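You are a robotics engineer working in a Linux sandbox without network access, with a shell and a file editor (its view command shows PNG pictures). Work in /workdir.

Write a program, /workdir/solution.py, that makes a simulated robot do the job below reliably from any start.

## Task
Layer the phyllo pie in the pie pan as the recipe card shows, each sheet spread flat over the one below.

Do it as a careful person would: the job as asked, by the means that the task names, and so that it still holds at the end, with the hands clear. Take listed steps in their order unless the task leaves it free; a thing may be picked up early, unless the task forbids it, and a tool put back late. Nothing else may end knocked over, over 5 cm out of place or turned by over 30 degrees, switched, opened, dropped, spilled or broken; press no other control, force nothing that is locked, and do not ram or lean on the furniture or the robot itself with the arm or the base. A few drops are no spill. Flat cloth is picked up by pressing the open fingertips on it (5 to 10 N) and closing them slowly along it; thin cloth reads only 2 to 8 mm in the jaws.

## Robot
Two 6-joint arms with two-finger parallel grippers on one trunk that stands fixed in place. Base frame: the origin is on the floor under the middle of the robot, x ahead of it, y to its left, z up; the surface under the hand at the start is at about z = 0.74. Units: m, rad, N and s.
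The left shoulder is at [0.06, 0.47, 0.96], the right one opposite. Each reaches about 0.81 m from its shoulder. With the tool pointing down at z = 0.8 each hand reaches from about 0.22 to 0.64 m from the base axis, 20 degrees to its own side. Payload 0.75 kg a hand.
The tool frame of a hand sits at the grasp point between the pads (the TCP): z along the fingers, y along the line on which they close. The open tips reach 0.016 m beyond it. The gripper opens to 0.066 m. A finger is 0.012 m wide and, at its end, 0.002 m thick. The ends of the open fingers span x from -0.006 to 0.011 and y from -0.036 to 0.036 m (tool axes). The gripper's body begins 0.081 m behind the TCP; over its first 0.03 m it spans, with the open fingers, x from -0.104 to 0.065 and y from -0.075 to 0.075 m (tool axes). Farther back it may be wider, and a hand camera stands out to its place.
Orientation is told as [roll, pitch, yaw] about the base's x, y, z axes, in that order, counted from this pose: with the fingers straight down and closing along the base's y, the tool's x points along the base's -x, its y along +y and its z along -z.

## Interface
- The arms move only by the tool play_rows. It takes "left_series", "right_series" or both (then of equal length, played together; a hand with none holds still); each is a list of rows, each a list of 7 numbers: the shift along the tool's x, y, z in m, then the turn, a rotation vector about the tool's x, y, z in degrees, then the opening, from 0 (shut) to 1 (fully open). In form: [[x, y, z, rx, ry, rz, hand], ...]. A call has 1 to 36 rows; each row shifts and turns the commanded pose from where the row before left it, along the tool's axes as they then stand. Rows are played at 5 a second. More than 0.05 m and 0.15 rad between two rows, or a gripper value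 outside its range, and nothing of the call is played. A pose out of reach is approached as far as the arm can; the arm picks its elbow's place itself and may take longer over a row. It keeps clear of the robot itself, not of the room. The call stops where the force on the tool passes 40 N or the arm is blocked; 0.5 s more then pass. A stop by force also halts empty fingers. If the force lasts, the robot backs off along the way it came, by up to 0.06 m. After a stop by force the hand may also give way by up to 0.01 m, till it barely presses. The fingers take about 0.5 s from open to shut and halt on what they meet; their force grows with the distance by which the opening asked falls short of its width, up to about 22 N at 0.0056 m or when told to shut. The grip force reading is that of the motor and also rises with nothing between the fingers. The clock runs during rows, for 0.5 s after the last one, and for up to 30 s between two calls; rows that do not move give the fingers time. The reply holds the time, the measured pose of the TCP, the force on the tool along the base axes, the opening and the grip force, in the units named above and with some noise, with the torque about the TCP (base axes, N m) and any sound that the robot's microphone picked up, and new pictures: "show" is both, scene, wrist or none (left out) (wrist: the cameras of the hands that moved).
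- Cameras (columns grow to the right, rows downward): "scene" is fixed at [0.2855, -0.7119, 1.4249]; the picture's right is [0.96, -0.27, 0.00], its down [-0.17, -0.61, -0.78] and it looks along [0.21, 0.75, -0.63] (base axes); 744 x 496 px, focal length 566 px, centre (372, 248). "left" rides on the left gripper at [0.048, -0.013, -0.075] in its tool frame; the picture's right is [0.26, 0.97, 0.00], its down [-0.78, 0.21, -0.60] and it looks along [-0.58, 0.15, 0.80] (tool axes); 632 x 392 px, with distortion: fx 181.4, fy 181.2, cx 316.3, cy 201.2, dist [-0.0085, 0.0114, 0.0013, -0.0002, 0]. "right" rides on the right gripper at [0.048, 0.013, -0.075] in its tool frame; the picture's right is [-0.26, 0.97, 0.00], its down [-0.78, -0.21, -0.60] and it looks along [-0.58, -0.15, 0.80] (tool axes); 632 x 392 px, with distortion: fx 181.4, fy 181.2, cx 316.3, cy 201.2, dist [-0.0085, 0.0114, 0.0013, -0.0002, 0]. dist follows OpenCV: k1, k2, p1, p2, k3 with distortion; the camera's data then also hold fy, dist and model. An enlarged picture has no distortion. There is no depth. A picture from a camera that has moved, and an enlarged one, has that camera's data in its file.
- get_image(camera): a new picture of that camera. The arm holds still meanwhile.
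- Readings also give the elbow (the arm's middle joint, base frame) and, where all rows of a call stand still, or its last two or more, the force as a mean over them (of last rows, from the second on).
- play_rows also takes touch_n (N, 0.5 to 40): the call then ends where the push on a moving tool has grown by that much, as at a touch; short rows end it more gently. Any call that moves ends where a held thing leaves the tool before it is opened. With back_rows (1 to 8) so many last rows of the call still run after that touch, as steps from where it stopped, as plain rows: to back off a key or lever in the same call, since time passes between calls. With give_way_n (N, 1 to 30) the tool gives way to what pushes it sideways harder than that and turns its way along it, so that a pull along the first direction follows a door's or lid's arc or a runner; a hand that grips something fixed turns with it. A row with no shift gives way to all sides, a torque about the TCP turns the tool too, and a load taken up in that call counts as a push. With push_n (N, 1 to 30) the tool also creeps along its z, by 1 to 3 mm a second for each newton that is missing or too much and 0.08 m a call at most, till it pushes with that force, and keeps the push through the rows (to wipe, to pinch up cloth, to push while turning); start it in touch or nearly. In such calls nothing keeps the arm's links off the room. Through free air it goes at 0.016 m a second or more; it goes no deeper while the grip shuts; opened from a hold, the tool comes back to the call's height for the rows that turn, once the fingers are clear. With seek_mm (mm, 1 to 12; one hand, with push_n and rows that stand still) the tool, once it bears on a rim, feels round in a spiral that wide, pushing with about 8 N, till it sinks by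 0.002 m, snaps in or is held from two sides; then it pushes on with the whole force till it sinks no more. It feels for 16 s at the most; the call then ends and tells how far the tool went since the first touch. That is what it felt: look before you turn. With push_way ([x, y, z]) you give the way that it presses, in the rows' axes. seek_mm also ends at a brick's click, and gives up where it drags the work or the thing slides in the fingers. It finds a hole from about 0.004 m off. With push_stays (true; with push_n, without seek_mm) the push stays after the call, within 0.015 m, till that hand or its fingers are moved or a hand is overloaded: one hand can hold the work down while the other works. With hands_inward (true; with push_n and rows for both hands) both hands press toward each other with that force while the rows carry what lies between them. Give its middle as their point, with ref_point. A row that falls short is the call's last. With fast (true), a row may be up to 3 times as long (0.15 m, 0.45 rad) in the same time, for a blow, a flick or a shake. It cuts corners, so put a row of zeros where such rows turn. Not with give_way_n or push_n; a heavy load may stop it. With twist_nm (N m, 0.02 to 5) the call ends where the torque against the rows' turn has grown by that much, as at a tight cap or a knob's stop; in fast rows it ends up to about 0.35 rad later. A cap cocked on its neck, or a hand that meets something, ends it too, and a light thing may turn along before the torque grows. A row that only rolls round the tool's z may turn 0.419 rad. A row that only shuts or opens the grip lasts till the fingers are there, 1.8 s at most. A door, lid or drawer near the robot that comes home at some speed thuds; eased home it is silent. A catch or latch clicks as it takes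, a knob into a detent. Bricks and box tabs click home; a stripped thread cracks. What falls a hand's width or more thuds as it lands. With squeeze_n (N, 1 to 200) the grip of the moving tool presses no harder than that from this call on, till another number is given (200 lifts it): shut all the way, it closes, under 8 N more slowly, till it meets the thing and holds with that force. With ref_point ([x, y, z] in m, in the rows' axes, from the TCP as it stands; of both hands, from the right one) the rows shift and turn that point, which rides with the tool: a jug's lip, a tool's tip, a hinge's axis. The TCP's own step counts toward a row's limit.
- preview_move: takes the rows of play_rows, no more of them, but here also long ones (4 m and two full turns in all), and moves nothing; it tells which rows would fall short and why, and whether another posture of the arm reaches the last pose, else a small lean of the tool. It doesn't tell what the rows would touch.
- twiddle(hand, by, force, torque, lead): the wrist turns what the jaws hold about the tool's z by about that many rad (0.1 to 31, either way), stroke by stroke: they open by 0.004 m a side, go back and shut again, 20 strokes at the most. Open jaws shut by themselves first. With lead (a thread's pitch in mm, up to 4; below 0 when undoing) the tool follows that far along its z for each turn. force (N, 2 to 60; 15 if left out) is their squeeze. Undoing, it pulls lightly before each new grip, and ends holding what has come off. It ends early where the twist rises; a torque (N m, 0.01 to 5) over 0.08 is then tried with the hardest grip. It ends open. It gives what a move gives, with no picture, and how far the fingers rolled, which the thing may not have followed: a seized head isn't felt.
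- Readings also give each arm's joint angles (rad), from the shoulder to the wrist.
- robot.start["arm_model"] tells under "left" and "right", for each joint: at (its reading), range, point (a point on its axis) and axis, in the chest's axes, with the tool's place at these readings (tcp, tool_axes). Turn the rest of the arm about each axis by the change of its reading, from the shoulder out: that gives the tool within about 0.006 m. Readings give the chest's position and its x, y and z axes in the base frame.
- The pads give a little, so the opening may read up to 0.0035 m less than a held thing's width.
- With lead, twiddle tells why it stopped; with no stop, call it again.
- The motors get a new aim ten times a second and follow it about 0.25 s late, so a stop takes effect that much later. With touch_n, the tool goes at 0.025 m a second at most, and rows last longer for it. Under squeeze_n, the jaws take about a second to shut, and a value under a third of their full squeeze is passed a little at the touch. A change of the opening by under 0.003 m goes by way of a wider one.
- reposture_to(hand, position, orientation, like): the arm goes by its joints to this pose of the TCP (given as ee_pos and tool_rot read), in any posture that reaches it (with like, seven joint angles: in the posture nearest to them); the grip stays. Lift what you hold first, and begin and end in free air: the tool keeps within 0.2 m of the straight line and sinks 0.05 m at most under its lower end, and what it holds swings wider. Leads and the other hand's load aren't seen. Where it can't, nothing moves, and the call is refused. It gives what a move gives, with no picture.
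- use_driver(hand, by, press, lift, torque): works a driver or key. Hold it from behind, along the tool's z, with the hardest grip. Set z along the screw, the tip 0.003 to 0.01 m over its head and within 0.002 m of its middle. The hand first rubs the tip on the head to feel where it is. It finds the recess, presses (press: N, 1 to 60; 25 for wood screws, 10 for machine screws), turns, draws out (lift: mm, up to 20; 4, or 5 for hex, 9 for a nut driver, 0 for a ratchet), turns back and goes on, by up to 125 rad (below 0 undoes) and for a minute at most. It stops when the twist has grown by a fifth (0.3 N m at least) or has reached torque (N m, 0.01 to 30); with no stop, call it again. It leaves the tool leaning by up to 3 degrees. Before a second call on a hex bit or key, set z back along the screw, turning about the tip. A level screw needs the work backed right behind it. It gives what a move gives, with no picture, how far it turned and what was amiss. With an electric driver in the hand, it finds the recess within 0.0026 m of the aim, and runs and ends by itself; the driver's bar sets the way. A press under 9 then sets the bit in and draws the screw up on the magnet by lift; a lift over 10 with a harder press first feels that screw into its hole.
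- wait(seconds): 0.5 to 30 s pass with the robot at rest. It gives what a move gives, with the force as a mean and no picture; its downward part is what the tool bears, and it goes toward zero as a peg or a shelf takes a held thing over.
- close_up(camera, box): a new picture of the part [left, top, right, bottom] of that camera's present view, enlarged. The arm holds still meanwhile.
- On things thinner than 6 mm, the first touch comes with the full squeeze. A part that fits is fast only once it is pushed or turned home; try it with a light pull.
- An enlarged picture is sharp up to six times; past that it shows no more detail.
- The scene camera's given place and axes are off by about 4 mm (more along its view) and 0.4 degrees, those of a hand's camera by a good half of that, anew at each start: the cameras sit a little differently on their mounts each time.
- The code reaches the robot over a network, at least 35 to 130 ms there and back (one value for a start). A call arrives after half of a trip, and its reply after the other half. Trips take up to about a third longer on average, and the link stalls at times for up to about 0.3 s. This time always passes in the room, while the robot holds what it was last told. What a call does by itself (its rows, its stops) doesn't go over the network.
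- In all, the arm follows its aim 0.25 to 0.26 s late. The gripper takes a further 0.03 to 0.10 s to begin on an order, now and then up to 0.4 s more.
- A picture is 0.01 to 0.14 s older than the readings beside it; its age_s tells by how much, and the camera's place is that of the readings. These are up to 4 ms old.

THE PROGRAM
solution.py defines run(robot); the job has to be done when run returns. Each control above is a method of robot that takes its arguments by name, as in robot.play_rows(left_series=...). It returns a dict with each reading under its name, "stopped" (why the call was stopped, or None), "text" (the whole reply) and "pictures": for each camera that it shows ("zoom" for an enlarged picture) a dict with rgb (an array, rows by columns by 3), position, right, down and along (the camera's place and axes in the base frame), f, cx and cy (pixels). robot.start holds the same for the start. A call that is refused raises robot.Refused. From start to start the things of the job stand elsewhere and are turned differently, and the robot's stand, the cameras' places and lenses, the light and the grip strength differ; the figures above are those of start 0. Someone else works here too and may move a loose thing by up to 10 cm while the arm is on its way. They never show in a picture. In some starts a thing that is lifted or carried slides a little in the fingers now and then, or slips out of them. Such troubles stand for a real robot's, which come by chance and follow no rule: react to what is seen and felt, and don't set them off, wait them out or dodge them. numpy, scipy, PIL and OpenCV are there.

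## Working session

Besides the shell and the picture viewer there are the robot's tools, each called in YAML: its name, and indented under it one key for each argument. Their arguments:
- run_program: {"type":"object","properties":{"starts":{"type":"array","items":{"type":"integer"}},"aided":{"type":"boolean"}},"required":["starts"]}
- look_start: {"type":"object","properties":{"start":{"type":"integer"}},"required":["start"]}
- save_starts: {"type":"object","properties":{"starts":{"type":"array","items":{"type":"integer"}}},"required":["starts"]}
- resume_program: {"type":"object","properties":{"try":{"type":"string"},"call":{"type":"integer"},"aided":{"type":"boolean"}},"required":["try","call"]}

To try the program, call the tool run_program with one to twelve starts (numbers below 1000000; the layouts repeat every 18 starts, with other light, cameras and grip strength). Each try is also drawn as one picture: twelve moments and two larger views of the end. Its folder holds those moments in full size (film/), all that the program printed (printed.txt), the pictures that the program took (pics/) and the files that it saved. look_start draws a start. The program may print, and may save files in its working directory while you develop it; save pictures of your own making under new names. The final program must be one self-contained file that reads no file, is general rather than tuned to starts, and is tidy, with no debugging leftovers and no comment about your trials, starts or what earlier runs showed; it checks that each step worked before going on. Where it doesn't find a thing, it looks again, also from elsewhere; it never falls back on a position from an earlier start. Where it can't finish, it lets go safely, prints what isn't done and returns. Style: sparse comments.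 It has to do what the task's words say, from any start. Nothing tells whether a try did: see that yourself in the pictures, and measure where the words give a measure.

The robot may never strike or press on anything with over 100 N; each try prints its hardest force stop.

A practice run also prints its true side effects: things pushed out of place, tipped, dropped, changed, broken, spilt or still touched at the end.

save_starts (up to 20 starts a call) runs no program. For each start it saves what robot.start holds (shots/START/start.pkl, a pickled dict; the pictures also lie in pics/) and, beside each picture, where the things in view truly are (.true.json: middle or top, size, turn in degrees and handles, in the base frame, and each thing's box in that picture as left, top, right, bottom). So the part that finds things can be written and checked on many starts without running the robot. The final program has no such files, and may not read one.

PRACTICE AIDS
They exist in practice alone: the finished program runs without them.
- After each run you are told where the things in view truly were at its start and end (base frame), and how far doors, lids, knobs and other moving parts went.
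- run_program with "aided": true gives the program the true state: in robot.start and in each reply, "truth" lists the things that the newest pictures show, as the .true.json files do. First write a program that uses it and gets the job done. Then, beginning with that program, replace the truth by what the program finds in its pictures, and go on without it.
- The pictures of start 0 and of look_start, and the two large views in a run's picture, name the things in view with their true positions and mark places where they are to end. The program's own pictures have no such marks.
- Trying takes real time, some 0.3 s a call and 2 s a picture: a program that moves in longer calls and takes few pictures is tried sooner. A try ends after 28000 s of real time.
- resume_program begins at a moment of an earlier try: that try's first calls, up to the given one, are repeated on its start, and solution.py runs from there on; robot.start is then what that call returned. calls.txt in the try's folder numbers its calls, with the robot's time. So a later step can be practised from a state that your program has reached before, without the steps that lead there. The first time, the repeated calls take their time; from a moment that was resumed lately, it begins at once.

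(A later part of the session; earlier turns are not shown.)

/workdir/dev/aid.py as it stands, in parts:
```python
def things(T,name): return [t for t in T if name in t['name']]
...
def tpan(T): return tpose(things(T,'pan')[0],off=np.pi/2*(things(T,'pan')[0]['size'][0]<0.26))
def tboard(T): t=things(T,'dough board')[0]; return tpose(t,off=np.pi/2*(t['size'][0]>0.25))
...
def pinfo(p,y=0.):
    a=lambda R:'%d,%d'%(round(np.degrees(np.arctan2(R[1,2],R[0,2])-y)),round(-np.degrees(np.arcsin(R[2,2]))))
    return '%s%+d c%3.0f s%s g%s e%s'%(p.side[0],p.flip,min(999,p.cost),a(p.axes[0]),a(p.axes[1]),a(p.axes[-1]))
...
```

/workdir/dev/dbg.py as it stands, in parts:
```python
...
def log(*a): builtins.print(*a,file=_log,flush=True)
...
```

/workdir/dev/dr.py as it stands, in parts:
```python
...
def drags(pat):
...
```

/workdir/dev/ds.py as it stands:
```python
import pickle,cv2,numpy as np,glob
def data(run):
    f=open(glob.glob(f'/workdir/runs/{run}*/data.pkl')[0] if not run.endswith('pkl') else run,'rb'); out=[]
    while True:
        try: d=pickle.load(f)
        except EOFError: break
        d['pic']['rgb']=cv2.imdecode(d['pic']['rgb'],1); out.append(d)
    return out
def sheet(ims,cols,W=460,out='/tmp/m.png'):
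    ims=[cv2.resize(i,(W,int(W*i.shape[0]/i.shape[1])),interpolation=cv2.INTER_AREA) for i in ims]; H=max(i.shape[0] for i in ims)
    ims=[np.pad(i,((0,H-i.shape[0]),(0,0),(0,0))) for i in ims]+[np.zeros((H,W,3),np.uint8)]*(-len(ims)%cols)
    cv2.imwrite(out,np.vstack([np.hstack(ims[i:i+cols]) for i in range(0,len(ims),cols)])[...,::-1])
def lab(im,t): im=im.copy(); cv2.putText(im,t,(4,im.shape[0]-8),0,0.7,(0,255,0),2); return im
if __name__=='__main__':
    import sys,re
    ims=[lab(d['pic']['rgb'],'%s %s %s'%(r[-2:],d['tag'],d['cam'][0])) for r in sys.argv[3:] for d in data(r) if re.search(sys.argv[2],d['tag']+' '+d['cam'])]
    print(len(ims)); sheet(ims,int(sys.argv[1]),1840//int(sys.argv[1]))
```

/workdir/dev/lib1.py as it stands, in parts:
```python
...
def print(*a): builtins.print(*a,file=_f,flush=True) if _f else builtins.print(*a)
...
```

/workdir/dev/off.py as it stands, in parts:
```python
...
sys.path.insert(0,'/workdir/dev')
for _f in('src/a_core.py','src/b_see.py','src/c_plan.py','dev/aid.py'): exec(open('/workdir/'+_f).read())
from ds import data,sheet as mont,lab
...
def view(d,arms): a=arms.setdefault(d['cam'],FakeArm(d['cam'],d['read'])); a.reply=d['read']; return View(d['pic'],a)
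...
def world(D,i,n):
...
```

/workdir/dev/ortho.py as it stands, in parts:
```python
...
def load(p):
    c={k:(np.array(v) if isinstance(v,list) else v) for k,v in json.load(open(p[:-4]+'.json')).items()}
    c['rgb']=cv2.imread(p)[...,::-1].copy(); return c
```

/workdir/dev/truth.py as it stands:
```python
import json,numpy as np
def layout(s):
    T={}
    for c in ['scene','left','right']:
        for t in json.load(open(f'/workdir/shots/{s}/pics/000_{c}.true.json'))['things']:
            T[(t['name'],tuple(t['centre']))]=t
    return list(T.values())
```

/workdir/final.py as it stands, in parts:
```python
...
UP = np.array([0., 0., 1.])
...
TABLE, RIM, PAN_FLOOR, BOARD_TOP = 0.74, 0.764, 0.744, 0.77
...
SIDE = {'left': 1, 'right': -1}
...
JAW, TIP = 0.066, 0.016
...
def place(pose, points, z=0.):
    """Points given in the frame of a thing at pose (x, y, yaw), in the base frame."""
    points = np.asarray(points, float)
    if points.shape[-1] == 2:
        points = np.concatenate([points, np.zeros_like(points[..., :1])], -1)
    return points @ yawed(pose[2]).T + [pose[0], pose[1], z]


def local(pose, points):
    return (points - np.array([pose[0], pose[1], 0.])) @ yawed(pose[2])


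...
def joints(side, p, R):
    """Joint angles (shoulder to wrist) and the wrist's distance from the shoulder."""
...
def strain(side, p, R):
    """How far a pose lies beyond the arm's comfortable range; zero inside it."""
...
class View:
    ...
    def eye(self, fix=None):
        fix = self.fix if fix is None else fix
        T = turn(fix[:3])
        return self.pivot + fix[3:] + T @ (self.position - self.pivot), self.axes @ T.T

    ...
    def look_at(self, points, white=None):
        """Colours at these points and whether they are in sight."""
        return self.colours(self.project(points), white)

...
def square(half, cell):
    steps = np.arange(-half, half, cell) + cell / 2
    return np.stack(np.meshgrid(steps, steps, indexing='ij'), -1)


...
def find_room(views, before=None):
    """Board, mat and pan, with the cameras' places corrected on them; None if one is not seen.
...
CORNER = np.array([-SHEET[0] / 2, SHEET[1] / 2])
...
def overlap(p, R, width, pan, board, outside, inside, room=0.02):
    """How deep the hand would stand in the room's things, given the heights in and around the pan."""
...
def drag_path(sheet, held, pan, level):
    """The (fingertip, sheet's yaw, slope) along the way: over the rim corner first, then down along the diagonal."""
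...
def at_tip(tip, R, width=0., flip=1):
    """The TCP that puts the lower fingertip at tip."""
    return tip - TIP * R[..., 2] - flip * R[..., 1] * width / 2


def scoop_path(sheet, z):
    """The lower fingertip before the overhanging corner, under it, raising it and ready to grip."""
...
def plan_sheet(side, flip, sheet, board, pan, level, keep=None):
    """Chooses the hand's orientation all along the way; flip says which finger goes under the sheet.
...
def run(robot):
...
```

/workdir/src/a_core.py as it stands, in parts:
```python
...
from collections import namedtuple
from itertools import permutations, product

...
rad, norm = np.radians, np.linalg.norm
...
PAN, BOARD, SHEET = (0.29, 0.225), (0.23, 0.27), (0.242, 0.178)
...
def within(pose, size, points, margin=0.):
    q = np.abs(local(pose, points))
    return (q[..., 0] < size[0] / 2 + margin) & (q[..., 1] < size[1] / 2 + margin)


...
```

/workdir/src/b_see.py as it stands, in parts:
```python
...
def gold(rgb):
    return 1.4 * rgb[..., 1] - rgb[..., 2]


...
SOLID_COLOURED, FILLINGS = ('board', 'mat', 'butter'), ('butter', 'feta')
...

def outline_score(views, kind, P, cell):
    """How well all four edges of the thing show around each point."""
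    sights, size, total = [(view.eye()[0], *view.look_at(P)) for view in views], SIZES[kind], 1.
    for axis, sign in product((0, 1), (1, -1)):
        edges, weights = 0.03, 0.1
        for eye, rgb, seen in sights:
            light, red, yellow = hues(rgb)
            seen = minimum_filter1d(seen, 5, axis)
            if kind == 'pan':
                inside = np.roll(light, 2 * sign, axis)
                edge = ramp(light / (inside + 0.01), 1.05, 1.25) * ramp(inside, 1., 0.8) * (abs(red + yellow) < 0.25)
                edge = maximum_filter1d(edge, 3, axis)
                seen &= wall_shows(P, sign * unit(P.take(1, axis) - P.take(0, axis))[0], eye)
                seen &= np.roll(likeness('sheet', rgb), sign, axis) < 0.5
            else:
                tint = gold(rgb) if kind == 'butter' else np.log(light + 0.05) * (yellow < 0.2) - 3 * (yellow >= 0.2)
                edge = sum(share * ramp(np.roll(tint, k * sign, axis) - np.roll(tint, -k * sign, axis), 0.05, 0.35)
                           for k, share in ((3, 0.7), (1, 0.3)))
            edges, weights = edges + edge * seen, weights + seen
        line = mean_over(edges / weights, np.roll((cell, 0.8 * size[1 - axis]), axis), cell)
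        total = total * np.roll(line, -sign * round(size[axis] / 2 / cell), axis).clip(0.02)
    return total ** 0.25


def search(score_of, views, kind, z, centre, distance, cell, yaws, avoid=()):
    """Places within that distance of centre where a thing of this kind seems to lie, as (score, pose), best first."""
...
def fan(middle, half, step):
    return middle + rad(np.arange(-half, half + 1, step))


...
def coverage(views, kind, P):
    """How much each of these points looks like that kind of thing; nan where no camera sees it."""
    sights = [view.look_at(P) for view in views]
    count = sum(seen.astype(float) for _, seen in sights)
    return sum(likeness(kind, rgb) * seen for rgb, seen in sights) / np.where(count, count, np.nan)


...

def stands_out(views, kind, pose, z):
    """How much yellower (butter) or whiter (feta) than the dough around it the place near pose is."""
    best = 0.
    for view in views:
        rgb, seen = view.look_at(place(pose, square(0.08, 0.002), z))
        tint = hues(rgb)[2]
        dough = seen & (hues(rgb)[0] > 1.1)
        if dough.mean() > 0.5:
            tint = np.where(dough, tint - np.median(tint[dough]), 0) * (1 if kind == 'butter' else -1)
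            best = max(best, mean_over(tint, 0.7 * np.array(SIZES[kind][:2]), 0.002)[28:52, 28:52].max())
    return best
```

resume_program:
  try: "025_start48"
  call: 21
  aided: true

```text
start 48: the program ran to its end; ended at 49 s after 30 calls; force stops 0; side effects: pie sheet is still touched; picture: runs/029_start48/film.png
truly, at the start (base frame, m): half phyllo sheet middle [0.41, -0.205, 0.77], its own corners [[0.315, -0.09, 0.763], [0.271, -0.262, 0.763], [0.505, -0.321, 0.77], [0.549, -0.149, 0.77]], 100% lying open; half phyllo sheet middle [0.418, -0.171, 0.77], its own corners [[0.324, -0.056, 0.762], [0.28, -0.228, 0.763], [0.514, -0.287, 0.771], [0.558, -0.115, 0.77]], 100% lying open; half phyllo sheet middle [0.427, -0.137, 0.77], its own corners [[0.332, -0.022, 0.762], [0.288, -0.194, 0.764], [0.523, -0.254, 0.771], [0.566, -0.081, 0.77]], 100% lying open; butter pat middle [0.361, 0.54, 0.753], turned -16.0 degrees; butter pat middle [0.265, 0.289, 0.745], turned -98.0 degrees; feta slice middle [0.438, 0.557, 0.753], turned 153.0 degrees; feta slice middle [0.423, 0.345, 0.751], turned -144.0 degrees; pie pan middle [0.4, 0.123, 0.752], turned 90.0 degrees; dough board middle [0.438, -0.176, 0.755], turned -104.0 degrees; filling board middle [0.398, 0.458, 0.744], turned -76.0 degrees; recipe card middle [0.726, 0.161, 0.873], turned -84.0 degrees
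truly, at the end (base frame, m): half phyllo sheet middle [0.41, -0.205, 0.77], its own corners [[0.315, -0.089, 0.763], [0.271, -0.262, 0.763], [0.506, -0.321, 0.77], [0.549, -0.149, 0.77]], 100% lying open; half phyllo sheet middle [0.418, -0.17, 0.77], its own corners [[0.323, -0.056, 0.76], [0.28, -0.228, 0.764], [0.515, -0.286, 0.771], [0.557, -0.113, 0.77]], 100% lying open; half phyllo sheet middle [0.402, 0.127, 0.746], its own corners [[0.296, 0.191, 0.786], [0.288, 0.03, 0.744], [0.53, 0.049, 0.744], [0.514, 0.227, 0.744]], 100% lying open; butter pat middle [0.361, 0.54, 0.753], turned -16.0 degrees; butter pat middle [0.265, 0.289, 0.745], turned -98.0 degrees; feta slice middle [0.438, 0.557, 0.753], turned 153.0 degrees; feta slice middle [0.423, 0.345, 0.751], turned -144.0 degrees; pie pan middle [0.4, 0.123, 0.752], turned 90.0 degrees; filling board middle [0.398, 0.458, 0.744], turned -76.0 degrees; dough board middle [0.438, -0.176, 0.755], turned -104.0 degrees; recipe card middle [0.726, 0.161, 0.873], turned -84.0 degrees
```

```bash
cd /workdir && cat runs/029_start48/log.txt
```

```text
start -69,-99/152,-97 -69,-99/152,-97 -69,-99/152,-97 -69,-99/152,-97 -69,-99/152,-97 0.75 w 1.4 gf 7
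10 -75,-100/149,-94 -75,-100/149,-94 -75,-100/149,-94 -75,-100/149,-94 -75,-100/149,-94 0.81 w 1.4 gf 7
11 -76,-96/150,-68 -76,-96/150,-67 -76,-96/150,-67 -76,-96/150,-67 -76,-96/150,-67 0.86 w 1.4 gf 7
12 -85,-98/146,-67 -90,-97/144,-79 -90,-97/144,-79 -90,-97/144,-79 -90,-97/144,-79 0.97 w 1.4 gf 7
13 -112,-94/131,-74 -112,-94/130,-74 -112,-93/130,-74 -112,-93/130,-74 -112,-93/130,-74 1.0 w 1.4 gf 7
end t 47
```

```bash
cd /workdir && cat > dev/t15.py <<'EOF'
exec(open('/workdir/dev/off.py').read())
for n,i in ((12,0),(6,0),(7,0),(7,2),(5,0),(15,2)):
    T=layout(n); pan,board=tpan(T),tboard(T)
    s=np.r_[place(board,(-0.019,0.035-0.035*i))[:2],board[2]]; lv=PAN_FLOOR+0.012*i
    print(n,i,'pan',pan*[1e3,1e3,57.3],'A',place(s,CORNER)*1e3,'yaw %.0f'%np.degrees(s[2]))
    for a in SIDE:
        for f in(1,-1):
            P=plan_sheet(a,f,s,board,pan,lv); R=P.axes[0]; pp=[at_tip(t,R,JAW,f) for t in scoop_path(s,R[:,2])[:2]]
            if P.cost>400: continue
            st=[strain(a,at_tip(t,R),R) for t,R in zip(P.tips,P.axes[1:])]; ov=[overlap(at_tip(t,R),R,0,pan,board,RIM+.004,lv+.004) for t,R in zip(P.tips,P.axes[1:])]; R=P.axes[0]
            print('   ',pinfo(P,s[2]),'scoop strain',np.array([strain(a,p,R) for p in pp]),'ov',np.array([overlap(p,R,JAW,pan,board,TABLE+.005,lv+.004) for p in pp]),'q',np.degrees(joints(a,pp[1],R)[0]).round(),'path %.1f %.1f'%(sum(st),sum(ov)))
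EOF
python dev/t15.py
```

```text
12 0 pan [400. 123.   0.] A [332.2 -21.8   0. ] yaw -14
    l+1 c 60 s14,45 g-74,40 e-58,40 scoop strain [0.1 0.9] ov [0. 0.] q [  73.   53.   70.  -55.   56. -165.] path 0.0 0.7
    l-1 c 31 s6,51 g-34,51 e-18,73 scoop strain [0. 0.] ov [0. 0.] q [ 71.  51.  73. -49.  48.   4.] path 0.0 0.0
    r+1 c 49 s14,45 g46,30 e78,51 scoop strain [0. 0.] ov [0. 0.] q [ 71.  43.  91. -63.  48.  26.] path 0.0 9.3
    r-1 c 81 s14,45 g54,35 e78,35 scoop strain [0. 0.] ov [0. 0.] q [  71.   43.   91.  -63.   48. -154.] path 1.3 15.4
6 0 pan [418.  52.   1.] A [ 381.6 -105.2    0. ] yaw -23
    l+1 c 36 s-2,51 g-74,45 e-50,40 scoop strain [0.  0.6] ov [0.6 0. ] q [ 67.  68.  38. -34.  49. 149.] path 0.0 0.7
    l-1 c 31 s6,40 g-34,45 e-10,58 scoop strain [0.  0.4] ov [0.4 0. ] q [ 71.  67.  43. -54.  49.  -7.] path 0.0 8.7
    r+1 c 26 s14,35 g22,30 e62,58 scoop strain [0. 0.] ov [0. 0.] q [ 65.  41. 104. -80.  53.  46.] path 0.0 4.5
    r-1 c 31 s14,35 g54,35 e78,35 scoop strain [0. 0.] ov [0. 0.] q [  65.   41.  104.  -80.   53. -134.] path 0.0 3.6
7 0 pan [434.  39.   6.] A [ 305.9 -199.4    0. ] yaw 17
    l+1 c 41 s-82,40 g-82,40 e-90,40 scoop strain [0.4 0.9] ov [0. 0.] q [ 70.  69.  41. -11.  21. 103.] path 0.0 0.5
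    l-1 c175 s-74,30 g-74,40 e-90,58 scoop strain [0. 0.] ov [15. 15.] q [ 73.  66.  52. -76.  14.  -6.] path 0.0 0.0
    r+1 c 24 s-58,45 g-10,40 e-10,65 scoop strain [0. 0.] ov [0. 0.] q [ 65.  34. 112. -51.  61.  53.] path 0.0 15.0
    r-1 c 52 s14,58 g6,35 e6,58 scoop strain [0.  0.1] ov [0. 0.] q [  50.   21.  135. -120.   12. -133.] path 2.0 15.0
7 2 pan [434.  39.   6.] A [ 326.3 -266.3    0. ] yaw 17
    r+1 c 19 s-10,51 g-2,45 e-10,58 scoop strain [0. 0.] ov [0. 0.] q [  47.   20.  142. -118.   27.   64.] path 0.0 0.0
    r-1 c 38 s-10,51 g-2,45 e-10,58 scoop strain [0. 0.] ov [0. 0.] q [  47.   20.  142. -118.   27. -116.] path 1.7 0.0
5 0 pan [472. -52.   0.] A [ 260.8 -208.     0. ] yaw 2
    l+1 c 81 s-90,40 g-74,40 e-74,40 scoop strain [0. 1.] ov [0.  3.4] q [69. 69. 40. 33. 27. 48.] path 0.0 10.4
    l-1 c170 s-58,30 g-66,45 e-74,51 scoop strain [0. 0.] ov [15. 15.] q [ 78.  65.  52. -78.  19.  -1.] path 0.7 15.0
    r+1 c 25 s-82,58 g-2,73 e-18,40 scoop strain [0. 0.] ov [0. 0.] q [ 60.  31. 111. -22.  65.  64.] path 0.0 11.8
    r-1 c134 s-66,58 g-18,73 e-26,45 scoop strain [0. 0.] ov [10.7 10.7] q [  62.   29.  115.  -30.   59. -123.] path 0.0 11.2
15 2 pan [444.  71.  -4.] A [ 291.4 -238.9    0. ] yaw 13
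    l+1 c217 s-74,25 g-82,30 e-98,30 scoop strain [0.  3.6] ov [15.   7.4] q [ 74.  74.  36. -69.  13. 164.] path 2.4 4.4
    l-1 c289 s-74,25 g-82,30 e-114,58 scoop strain [0.  2.8] ov [15. 15.] q [ 74.  74.  36. -69.  13. -16.] path 3.0 6.5
    r+1 c 40 s-66,51 g14,45 e6,45 scoop strain [0. 0.] ov [0. 0.] q [ 60.  30. 119. -43.  58.  55.] path 1.1 15.0
    r-1 c151 s-58,58 g14,45 e6,40 scoop strain [0. 0.] ov [10.7 10.7] q [  58.   26.  123.  -44.   48. -132.] path 0.8 15.0
```

```bash
cd /workdir && sed -n 1,60p dev/c_plan_024.py | grep -n -A22 "def drag_path"; grep -n "DRAG_HEIGHT.*=" dev/c_plan_024.py; cat > dev/d4.py <<'EOF'
exec(open('/workdir/dev/dr.py').read().split("if __name__")[0])
for d in drags(sys.argv[1]):
    P=d['plan']; pan=tpan(d['T']) if things(d['T'],'pan') else d['pan']; out=[]
    for r in d['rec'][2:5]:
        if r['K'] is None: out.append('?'); continue
        K=(local(pan,r['K'])-0.744*UP)*1e3; t=(local(pan,r['tip'])-0.744*UP)*1e3
        out.append('A%4.0f,%3.0f,%3.0f B%4.0f,%4.0f,%2.0f C%3.0f,%4.0f'%(*K[0],*K[1],*K[2,:2]))
    n=-P.flip*d['rec'][4]['R'][:,1]
    print('%d/%d %s%+d'%(d['n'],d['i'],P.side[0],P.flip),'|'.join(out),'tilt %2.0f'%np.degrees(np.arccos(n[2])))
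EOF
python dev/d4.py 025
```

```text
31:def drag_path(side, sheet, held, pan, level):
32-    """Steers the sheet's tail into the pan like a trailer's axle.
33-
34-    Gives (fingertip, trailing direction, slope) along the way and how far the tail would end from its place."""
35-    diagonal = -CORNER - held
36-    length, askew = norm(diagonal), np.arctan2(diagonal[1], diagonal[0])
37-    e0, e1 = pointing(sheet[2] + askew), pointing(pan[2] + askew)
38-    a, end = place(sheet, -CORNER) - TAIL * e0, place(pan, -CORNER)
39-    b, t = end - (TAIL - LAST_PULL) * e1, np.linspace(0, 1, 300)[:, None]
40-    axle = (a + (b - a) * (3 * t * t - 2 * t ** 3)
41-            - norm(b - a) * (0.3 * t * (1 - t) ** 2 * e0 + 0.6 * t * t * (t - 1) * e1))
42-    height = 0.05 + (DRAG_HEIGHT - 0.05) * np.clip(t / 0.25, 0, 1)
43-    ground = BOARD_TOP + (level - BOARD_TOP) * np.clip((t - 0.3) / 0.5, 0, 1)
44-    tow = span(length, height) - TAIL
45-    out = axle + tow * unit(np.gradient(axle, axis=0)) - SHOULDER[side] * (1, 1, 0)
46-    tips = SHOULDER[side] * (1, 1, 0) + out * np.minimum(1, DRAG_REACH / norm(out, axis=1, keepdims=True))
47-    tail, trail = a, []
48-    for tip, bar in zip(tips, tow):
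49-        trail.append(unit(tail - tip))
50-        tail = tip + trail[-1] * min(bar[0], norm(tail - tip))
51-    tips = tips + (ground + height) * UP
52-    way = np.r_[0, np.cumsum(norm(np.diff(tips, axis=0), axis=1))]
53-    picks = np.searchsorted(way, np.linspace(0, way[-1], int(way[-1] / 0.035) + 2)).clip(0, len(t) - 1)
7:DRAG_HEIGHT, DROP_HEIGHT, DRAG_REACH, TAIL, LAST_PULL = 0.13, 0.026, 0.75, 0.05, 0.015
36/0 r+1 A -13, 25,140 B -78,-103,47 C142,-146|A -87, 70, 78 B-106, -89, 5 C138, -85|A-118, 81, 41 B-119, -90, 1 C125, -78 tilt 43
36/1 r+1 A  -7, 31,152 B -83, -63,25 C142,-147|A -84, 74, 90 B-113, -77, 3 C127, -92|A-116, 87, 52 B-129, -82, 0 C113, -90 tilt 39
36/2 r+1 A -10, 32,157 B -77, -76,39 C158,-118|A -86, 72, 99 B-100, -84,16 C140, -86|A-117, 83, 64 B-119, -84, 7 C123, -75 tilt 39
37/0 l+1 A  -6, 30,148 B-104, -72,55 C107,-156|A -77, 77, 86 B-110, -60, 0 C128, -91|A-109, 86, 50 B-103, -82, 0 C138, -56 tilt 43
37/1 l+1 A   2, 40,152 B -10,-124,96 C121,-137|A -67, 85, 89 B-116, -72,24 C116,-107|A -97, 92, 56 B-128, -71, 0 C113, -95 tilt 49
37/2 l+1 A   2, 43,161 B -84, -95,95 C 94,-154|A -72, 85, 98 B-132, -59,25 C 99,-125|A-102, 96, 62 B-129, -72,18 C109,-100 tilt 37
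38/0 r+1 A  -5, 23,141 B -95, -70,28 C123,-165|A -72, 71, 83 B-123, -72, 4 C115,-109|A-105, 83, 46 B-120, -86, 0 C123, -93 tilt 46
38/1 r+1 A  -6, 28,148 B -92, -54,24 C124,-154|A -79, 78, 91 B-111, -71, 2 C130, -88|A-108, 89, 56 B-117, -80, 4 C125, -80 tilt 38
38/2 r+1 A  -7, 28,153 B -63, -95,40 C168,-115|A -79, 77, 99 B -98, -77,16 C138, -82|A-110, 88, 63 B-109, -81,12 C131, -69 tilt 39
39/0 r-1 A  -4, 23,139 B -94,  33, 1 C 11,-182|A -77, 69, 76 B-143, -32,30 C 40,-159|A-106, 79, 42 B-142, -72,20 C 86,-117 tilt 42
39/1 r+1 A  -7, 29,145 B -58,-105,44 C163,-117|A -80, 74, 85 B -98, -86,14 C141, -82|A-110, 89, 52 B-112, -79, 1 C128, -72 tilt 38
39/2 r+1 A  -2, 32,152 B -60, -93,41 C167,-114|A -71, 83, 98 B -97, -76,22 C144, -91|A-101, 95, 65 B-114, -74,14 C126, -79 tilt 43
40/0 l+1 A   4, 45,145 B -77, -67,36 C149,-111|A -77, 80, 82 B-104, -77, 2 C138, -81|A-108, 92, 46 B-112, -77, 0 C130, -62 tilt 44
40/1 l+1 A  -6, 46,152 B -93, -39,31 C123,-122|A -86, 78, 89 B-119, -74, 4 C122, -95|A-117, 91, 53 B-133, -77, 0 C109, -85 tilt 44
40/2 l+1 A  -6, 44,165 B -62, -96,76 C159, -99|A -88, 77,101 B-107, -79,18 C130, -82|A-118, 88, 68 B-126, -75, 6 C115, -74 tilt 44
41/0 r+1 A   6, 36,137 B -37, -84,15 C194,-111|A -72, 86, 67 B -79, -74, 0 C150, -71|A -95, 94, 40 B-102, -76, 0 C139, -73 tilt 45
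41/1 r+1 A  11, 34,140 B -47,-110,52 C181,-133|A -63, 81, 82 B -83, -81,11 C155, -88|A -96, 92, 45 B-104, -79, 0 C138, -80 tilt 41
41/2 r+1 A  12, 36,155 B -43, -88,39 C187,-125|A -63, 79, 97 B -91, -70, 7 C147, -99|A -94, 89, 61 B-121, -72, 0 C117,-105 tilt 51
42/0 r+1 A -17, 28,144 B -79,-115,65 C112,-140|A -87, 66, 82 B-121, -93, 9 C121, -99|A-114, 77, 51 B-139, -89, 8 C104, -92 tilt 72
42/1 l+1 A  -6, 31,158 B-100, -55,38 C121,-122|A -84, 70,101 B-117, -81,14 C124, -78|A-111, 79, 70 B-127, -81, 1 C114, -71 tilt 65
42/2 r+1 A  -8, 31,160 B -98, -63,49 C118,-144|A -80, 70,103 B-117, -86,28 C123,-100|A-109, 83, 70 B-140, -82,33 C 97, -94 tilt 69
43/0 r+1 A  -3, 33,132 B -32,-111,36 C190, -97|A -77, 70, 73 B -93, -87,-0 C145, -69|A-105, 84, 41 B-115, -82,-0 C127, -72 tilt 68
43/1 r+1 A  -7, 36,147 B -60, -91,38 C170, -96|A -80, 73, 89 B-104, -86,11 C135, -89|A-108, 83, 57 B-122, -80, 1 C116, -71 tilt 67
43/2 r+1 A  -9, 34,155 B -64, -88,40 C168, -92|A -85, 67, 98 B-108, -87,16 C128, -98|A-112, 81, 67 B-128, -84, 6 C112, -84 tilt 60
44/0 r-1 A -14, 24,138 B -44,-109,23 C192,-102|A -80, 62, 81 B -86, -93, 0 C149, -69|A-113, 72, 44 B-108, -93, 0 C134, -74 tilt 44
45/0 l-1 A -16, 22,146 B -88, -60, 9 C140,-129|A -89, 63, 81 B-106, -91, 0 C137, -87|A-122, 74, 45 B-125, -90, 0 C118, -77 tilt 47
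45/1 l+1 A  -9, 44,147 B-107,  -8,23 C 80,-146|A -85, 81, 83 B-114, -68, 1 C119, -93|A-116, 92, 46 B-123, -75, 1 C115, -75 tilt 39
45/2 l+1 A  -5, 47,159 B -96, -51,47 C121,-134|A -80, 83, 98 B -91, -79,29 C148, -69|A-112, 95, 62 B-118, -73, 7 C122, -69 tilt 40
47/0 r+1 A -12, 20,130 B -46,-126,37 C186,-129|A -83, 70, 76 B -87, -92, 4 C148, -71|A-111, 81, 43 B-109, -88, 0 C133, -68 tilt 51
47/1 r+1 A  -9, 18,139 B -73,-100,25 C166,-138|A -80, 69, 89 B-102, -82, 2 C138, -83|A-110, 80, 53 B-109, -88, 1 C128, -71 tilt 51
47/2 r-1 A -11, 15,151 B -86, -75,25 C137,-150|A -83, 59, 93 B -89, -96,21 C142, -82|A-113, 70, 60 B -98, -99,16 C137, -68 tilt 44
48/0 l-1 A  -8, 28,141 B -65,-100,31 C171,-118|A -78, 61, 82 B -54, -99,16 C142,  -6|A-108, 72, 48 B -16, -69,18 C119, -30 tilt 73
48/1 l+1 A   0, 36,152 B -87, -60,35 C134,-118|A -77, 77, 92 B-109, -78,10 C130, -95|A-108, 87, 57 B-124, -80, 0 C118, -86 tilt 39
48/2 l+1 A   1, 42,157 B -79, -67,48 C138,-137|A -78, 81, 98 B-102, -81,30 C138, -88|A-109, 91, 64 B-124, -79,17 C117, -88 tilt 38
```

```bash
cd /workdir && cat > dev/t16.py <<'EOF'
exec(open('/workdir/dev/s2.py').read().split('def one')[0])
def pans(run):
    """(tag, views, pan, level, truth) for each survey"""
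    D=data(run); n=int(run.split('start')[1]); arms={}; room=None; i=0; out=[]
    while i<len(D):
        d=D[i]
        if 'survey' in d['tag']:
            T=world(D,i,n)
            for a in arms.values(): a.shift,a.twist=np.zeros(3),np.eye(3)
            V=[view(D[i],arms),view(D[i+1],arms)]; i+=2; r=find_room(V,room)
            if r is None: continue
            room=r
            for v in V: v.white=v.arm.white
            out.append((d['tag'],V,r,D[i-2]['truth']+D[i-1]['truth']))
        else: i+=1
    return out
def job(run):
    import pickle
    S=pans(run); out=[]
    for tag,V,r,T in S:
        P=place(r[2].pose,square(0.2,0.002),0.76)
        out.append(dict(run=run,tag=tag,pan=r[2].pose,board=r[0].pose,T=T,white=[v.arm.white for v in V],ortho=[tuple(np.float16(x) for x in v.look_at(P)) for v in V]))
    pickle.dump(out,open('/tmp/ortho_%s.pkl'%run,'wb'))
if __name__=='__main__':
    runs=[r.split('/')[-1] for a in sys.argv[2:] for r in sorted(glob.glob('/workdir/runs/'+a+'*'))]
    with mp.Pool(2) as p: p.map(job,runs)
EOF
time python dev/t16.py x 025; cat > dev/t17.py <<'EOF'
exec(open('/workdir/dev/off.py').read())
import pickle,glob
ims=[]
for f in sorted(glob.glob('/tmp/ortho_025*')):
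    S=pickle.load(open(f,'rb'))
    if len(S)<9: continue
    for s in (S[-2],S[-1]):
        ims.append(lab(cv2.resize(np.uint8(np.clip(np.float32(s['ortho'][0][0])*s['white'][0],0,255))[::-1,::-1][20:180,35:165],None,fx=2,fy=2),s['run'][-2:]+s['tag'][:2]))
mont(ims,8,230)
EOF
python dev/t17.py
```

```text
real	1m27.161s
user	2m51.467s
sys	0m0.944s
```

View /tmp/m.png

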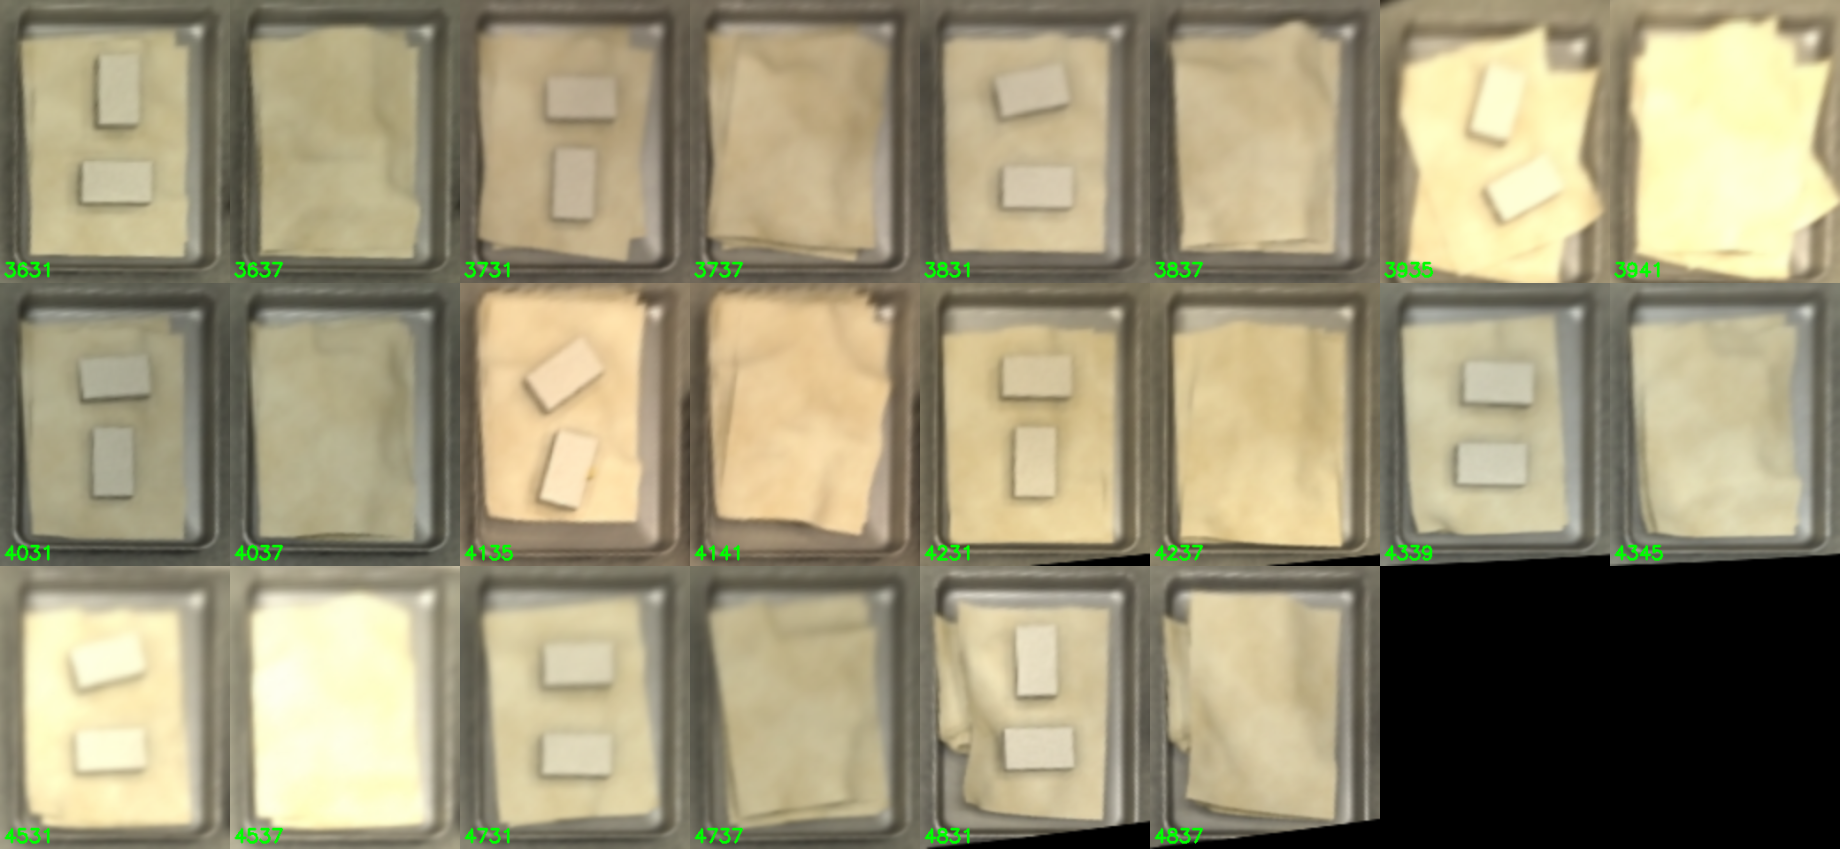

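```bash
cd /workdir && python - <<'EOF'
p='src/b_see.py'; s=open(p).read()
s=s.replace('''def outline_score(views, kind, P, cell):
''','''def outline_score(views, kind, P, cell, on_dough=False):
''')
s=s.replace('''                tint = gold(rgb) if kind == 'butter' else np.log(light + 0.05) * (yellow < 0.2) - 3 * (yellow >= 0.2)
''','''                tint = gold(rgb) if kind == 'butter' else np.where(yellow < 0.2, np.log(light + 0.05), -3)
                if on_dough:
                    tint = np.log(rgb[..., 2] + 0.05) * (-1 if kind == 'butter' else 2.5)
''')
i=s.index('def stands_out(')
s=s[:i]+'''def fillings_in_pan(views, kind, pan, level):
    found = search(partial(outline_score, on_dough=True), views, kind, level + 0.01, pan.pose, 0.14, 0.002,
                   fan(0, 40 if kind == 'butter' else 85, 10))
    return [(score, pose) for score, pose in found if score > 0.0 and within(pan.pose, PAN, pose, -0.03)]
'''
open(p,'w').write(s)
p='src/a_core.py'; s=open(p).read()
s=s.replace("from itertools import","from functools import partial\nfrom itertools import")
open(p,'w').write(s)
EOF
cat > dev/t18.py <<'EOF'
exec(open('/workdir/dev/t16.py').read().split('def job')[0])
def job(run):
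    out=[]
    for tag,V,(board,mat,pan),T in pans(run):
        U={(t['name'],tuple(np.round(t['centre'],2))):t for t in T if 'centre' in t}.values()
        ns=len([t for t in things(U,'sheet') if within(pan.pose,PAN,np.array(t['centre']))])
        if ns==0: continue
        o=[]
        for k,lv,vis in (('butter',0.745,1),('feta',0.756,2)):
            if ns not in(vis,vis+1): continue
            tr=[t for t in things(U,k) if within(pan.pose,PAN,np.array(t['centre']))] if ns==vis else []
            for VV in (V[:1],V):
                F=fillings_in_pan(VV,k,pan,lv); good=[s for s,p in F if any(norm(p[:2]-t['centre'][:2])<0.025 for t in tr)]; bad=[s for s,p in F if s not in good]
                o.append((k,len(VV),len(tr),good,bad))
        P=place(pan.pose,square(0.1,0.005)[:,6:34],0.745+0.008*(ns-1)); c=coverage(V,'sheet',P)
        out.append((run,tag,ns,o,np.nanmean(c),np.isnan(c).mean()))
    return out
if __name__=='__main__':
    runs=[r.split('/')[-1] for a in sys.argv[2:] for r in sorted(glob.glob('/workdir/runs/'+a+'*'))]
    with mp.Pool(2) as p: R=sum(p.map(job,runs),[])
    for k in FILLINGS:
        for nv in(1,2):
            X=[(r[0][-2:]+r[1][:2],*o[2:]) for r in R for o in r[3] if o[:2]==(k,nv)]
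            print(k,nv,'true',sum(x[1] for x in X),'missed',[x[0] for x in X if len(x[2])<x[1]],'lowest',sorted((round(s,2),x[0]) for x in X for s in x[2])[:6],'\n   false',sorted((round(s,2),x[0]) for x in X for s in x[3])[::-1][:8])
    print('cover',sorted((round(float(r[4]),2),r[0][-2:]+r[1][:2],r[2],round(float(r[5]),2)) for r in R)[:14])
EOF
time python dev/t18.py x 025
```

```text
butter 1 true 39 missed [] lowest [(0.3, '3612'), (0.3, '3612'), (0.3, '4412'), (0.3, '4412'), (0.61, '4816'), (0.63, '4812')] 
   false [(0.37, '4816'), (0.35, '4812'), (0.33, '4808'), (0.33, '4807'), (0.32, '4412'), (0.31, '3931'), (0.31, '3612'), (0.3, '4135')]
butter 2 true 39 missed [] lowest [(0.3, '3612'), (0.3, '3612'), (0.3, '4412'), (0.3, '4412'), (0.56, '4816'), (0.57, '4812')] 
   false [(0.49, '4812'), (0.48, '4816'), (0.39, '3931'), (0.38, '3931'), (0.35, '4808'), (0.34, '4807'), (0.3, '3931'), (0.3, '3931')]
feta 1 true 34 missed [] lowest [(0.3, '3931'), (0.67, '3935'), (0.68, '4527'), (0.73, '3931'), (0.76, '4531'), (0.77, '3935')] 
   false [(0.63, '4822'), (0.62, '4823'), (0.58, '4727'), (0.57, '4731'), (0.55, '4339'), (0.54, '4831'), (0.54, '4335'), (0.53, '4831')]
feta 2 true 34 missed ['3931'] lowest [(0.77, '3935'), (0.77, '4031'), (0.78, '4527'), (0.79, '4531'), (0.81, '3931'), (0.81, '4731')] 
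   false [(0.62, '3931'), (0.5, '4731'), (0.5, '4727'), (0.49, '3931'), (0.49, '3831'), (0.48, '4831'), (0.48, '4822'), (0.48, '4131')]
cover [(0.56, '3931', 2, 0.13), (0.57, '3935', 2, 0.0), (0.61, '3941', 3, 0.0), (0.64, '4412', 1, 0.45), (0.65, '3927', 2, 0.0), (0.65, '4816', 1, 0.0), (0.68, '3731', 2, 0.0), (0.68, '4135', 2, 0.0), (0.68, '4831', 2, 0.0), (0.69, '4231', 2, 0.0), (0.69, '4412', 1, 0.0), (0.7, '3831', 2, 0.0), (0.7, '4731', 2, 0.0), (0.71, '4531', 2, 0.0)]
real	1m47.279s
user	3m30.043s
sys	0m0.453s
```

```bash
cd /workdir && cat > dev/t19.py <<'EOF'
exec(open('/workdir/dev/off.py').read())
pan=np.array([0.46,0,0.]); s=np.r_[place((0.46,-0.3,0),(-0.019,0.035))[:2],0]
for tip,y,sl in drag_path(s,CORNER+(0.018,-0.016),pan,PAN_FLOOR): print(((local(pan,tip)-0.744*UP)*1e3).round().astype(int),round(np.degrees(y)),round(np.degrees(sl)),end=' | ')
EOF
python dev/t19.py
```

```text
[-122 -192   38] 0 35 | [ -71 -162   82] -11 39 | [ -27 -146  116] -19 47 | [  -3 -134  133] -22 50 | [  11 -105  138] -22 52 | [ 29 -56 141] -22 53 | [ 41 -11 140] -22 53 | [ 29  15 134] -16 53 | [  5  23 125] -6 53 | [ -7  25 120] 0 53 | [-16  34 112] 0 51 | [-38  47  91] 0 47 | [-68  62  61] 0 41 | [-99  73  26] 0 33 | 
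```

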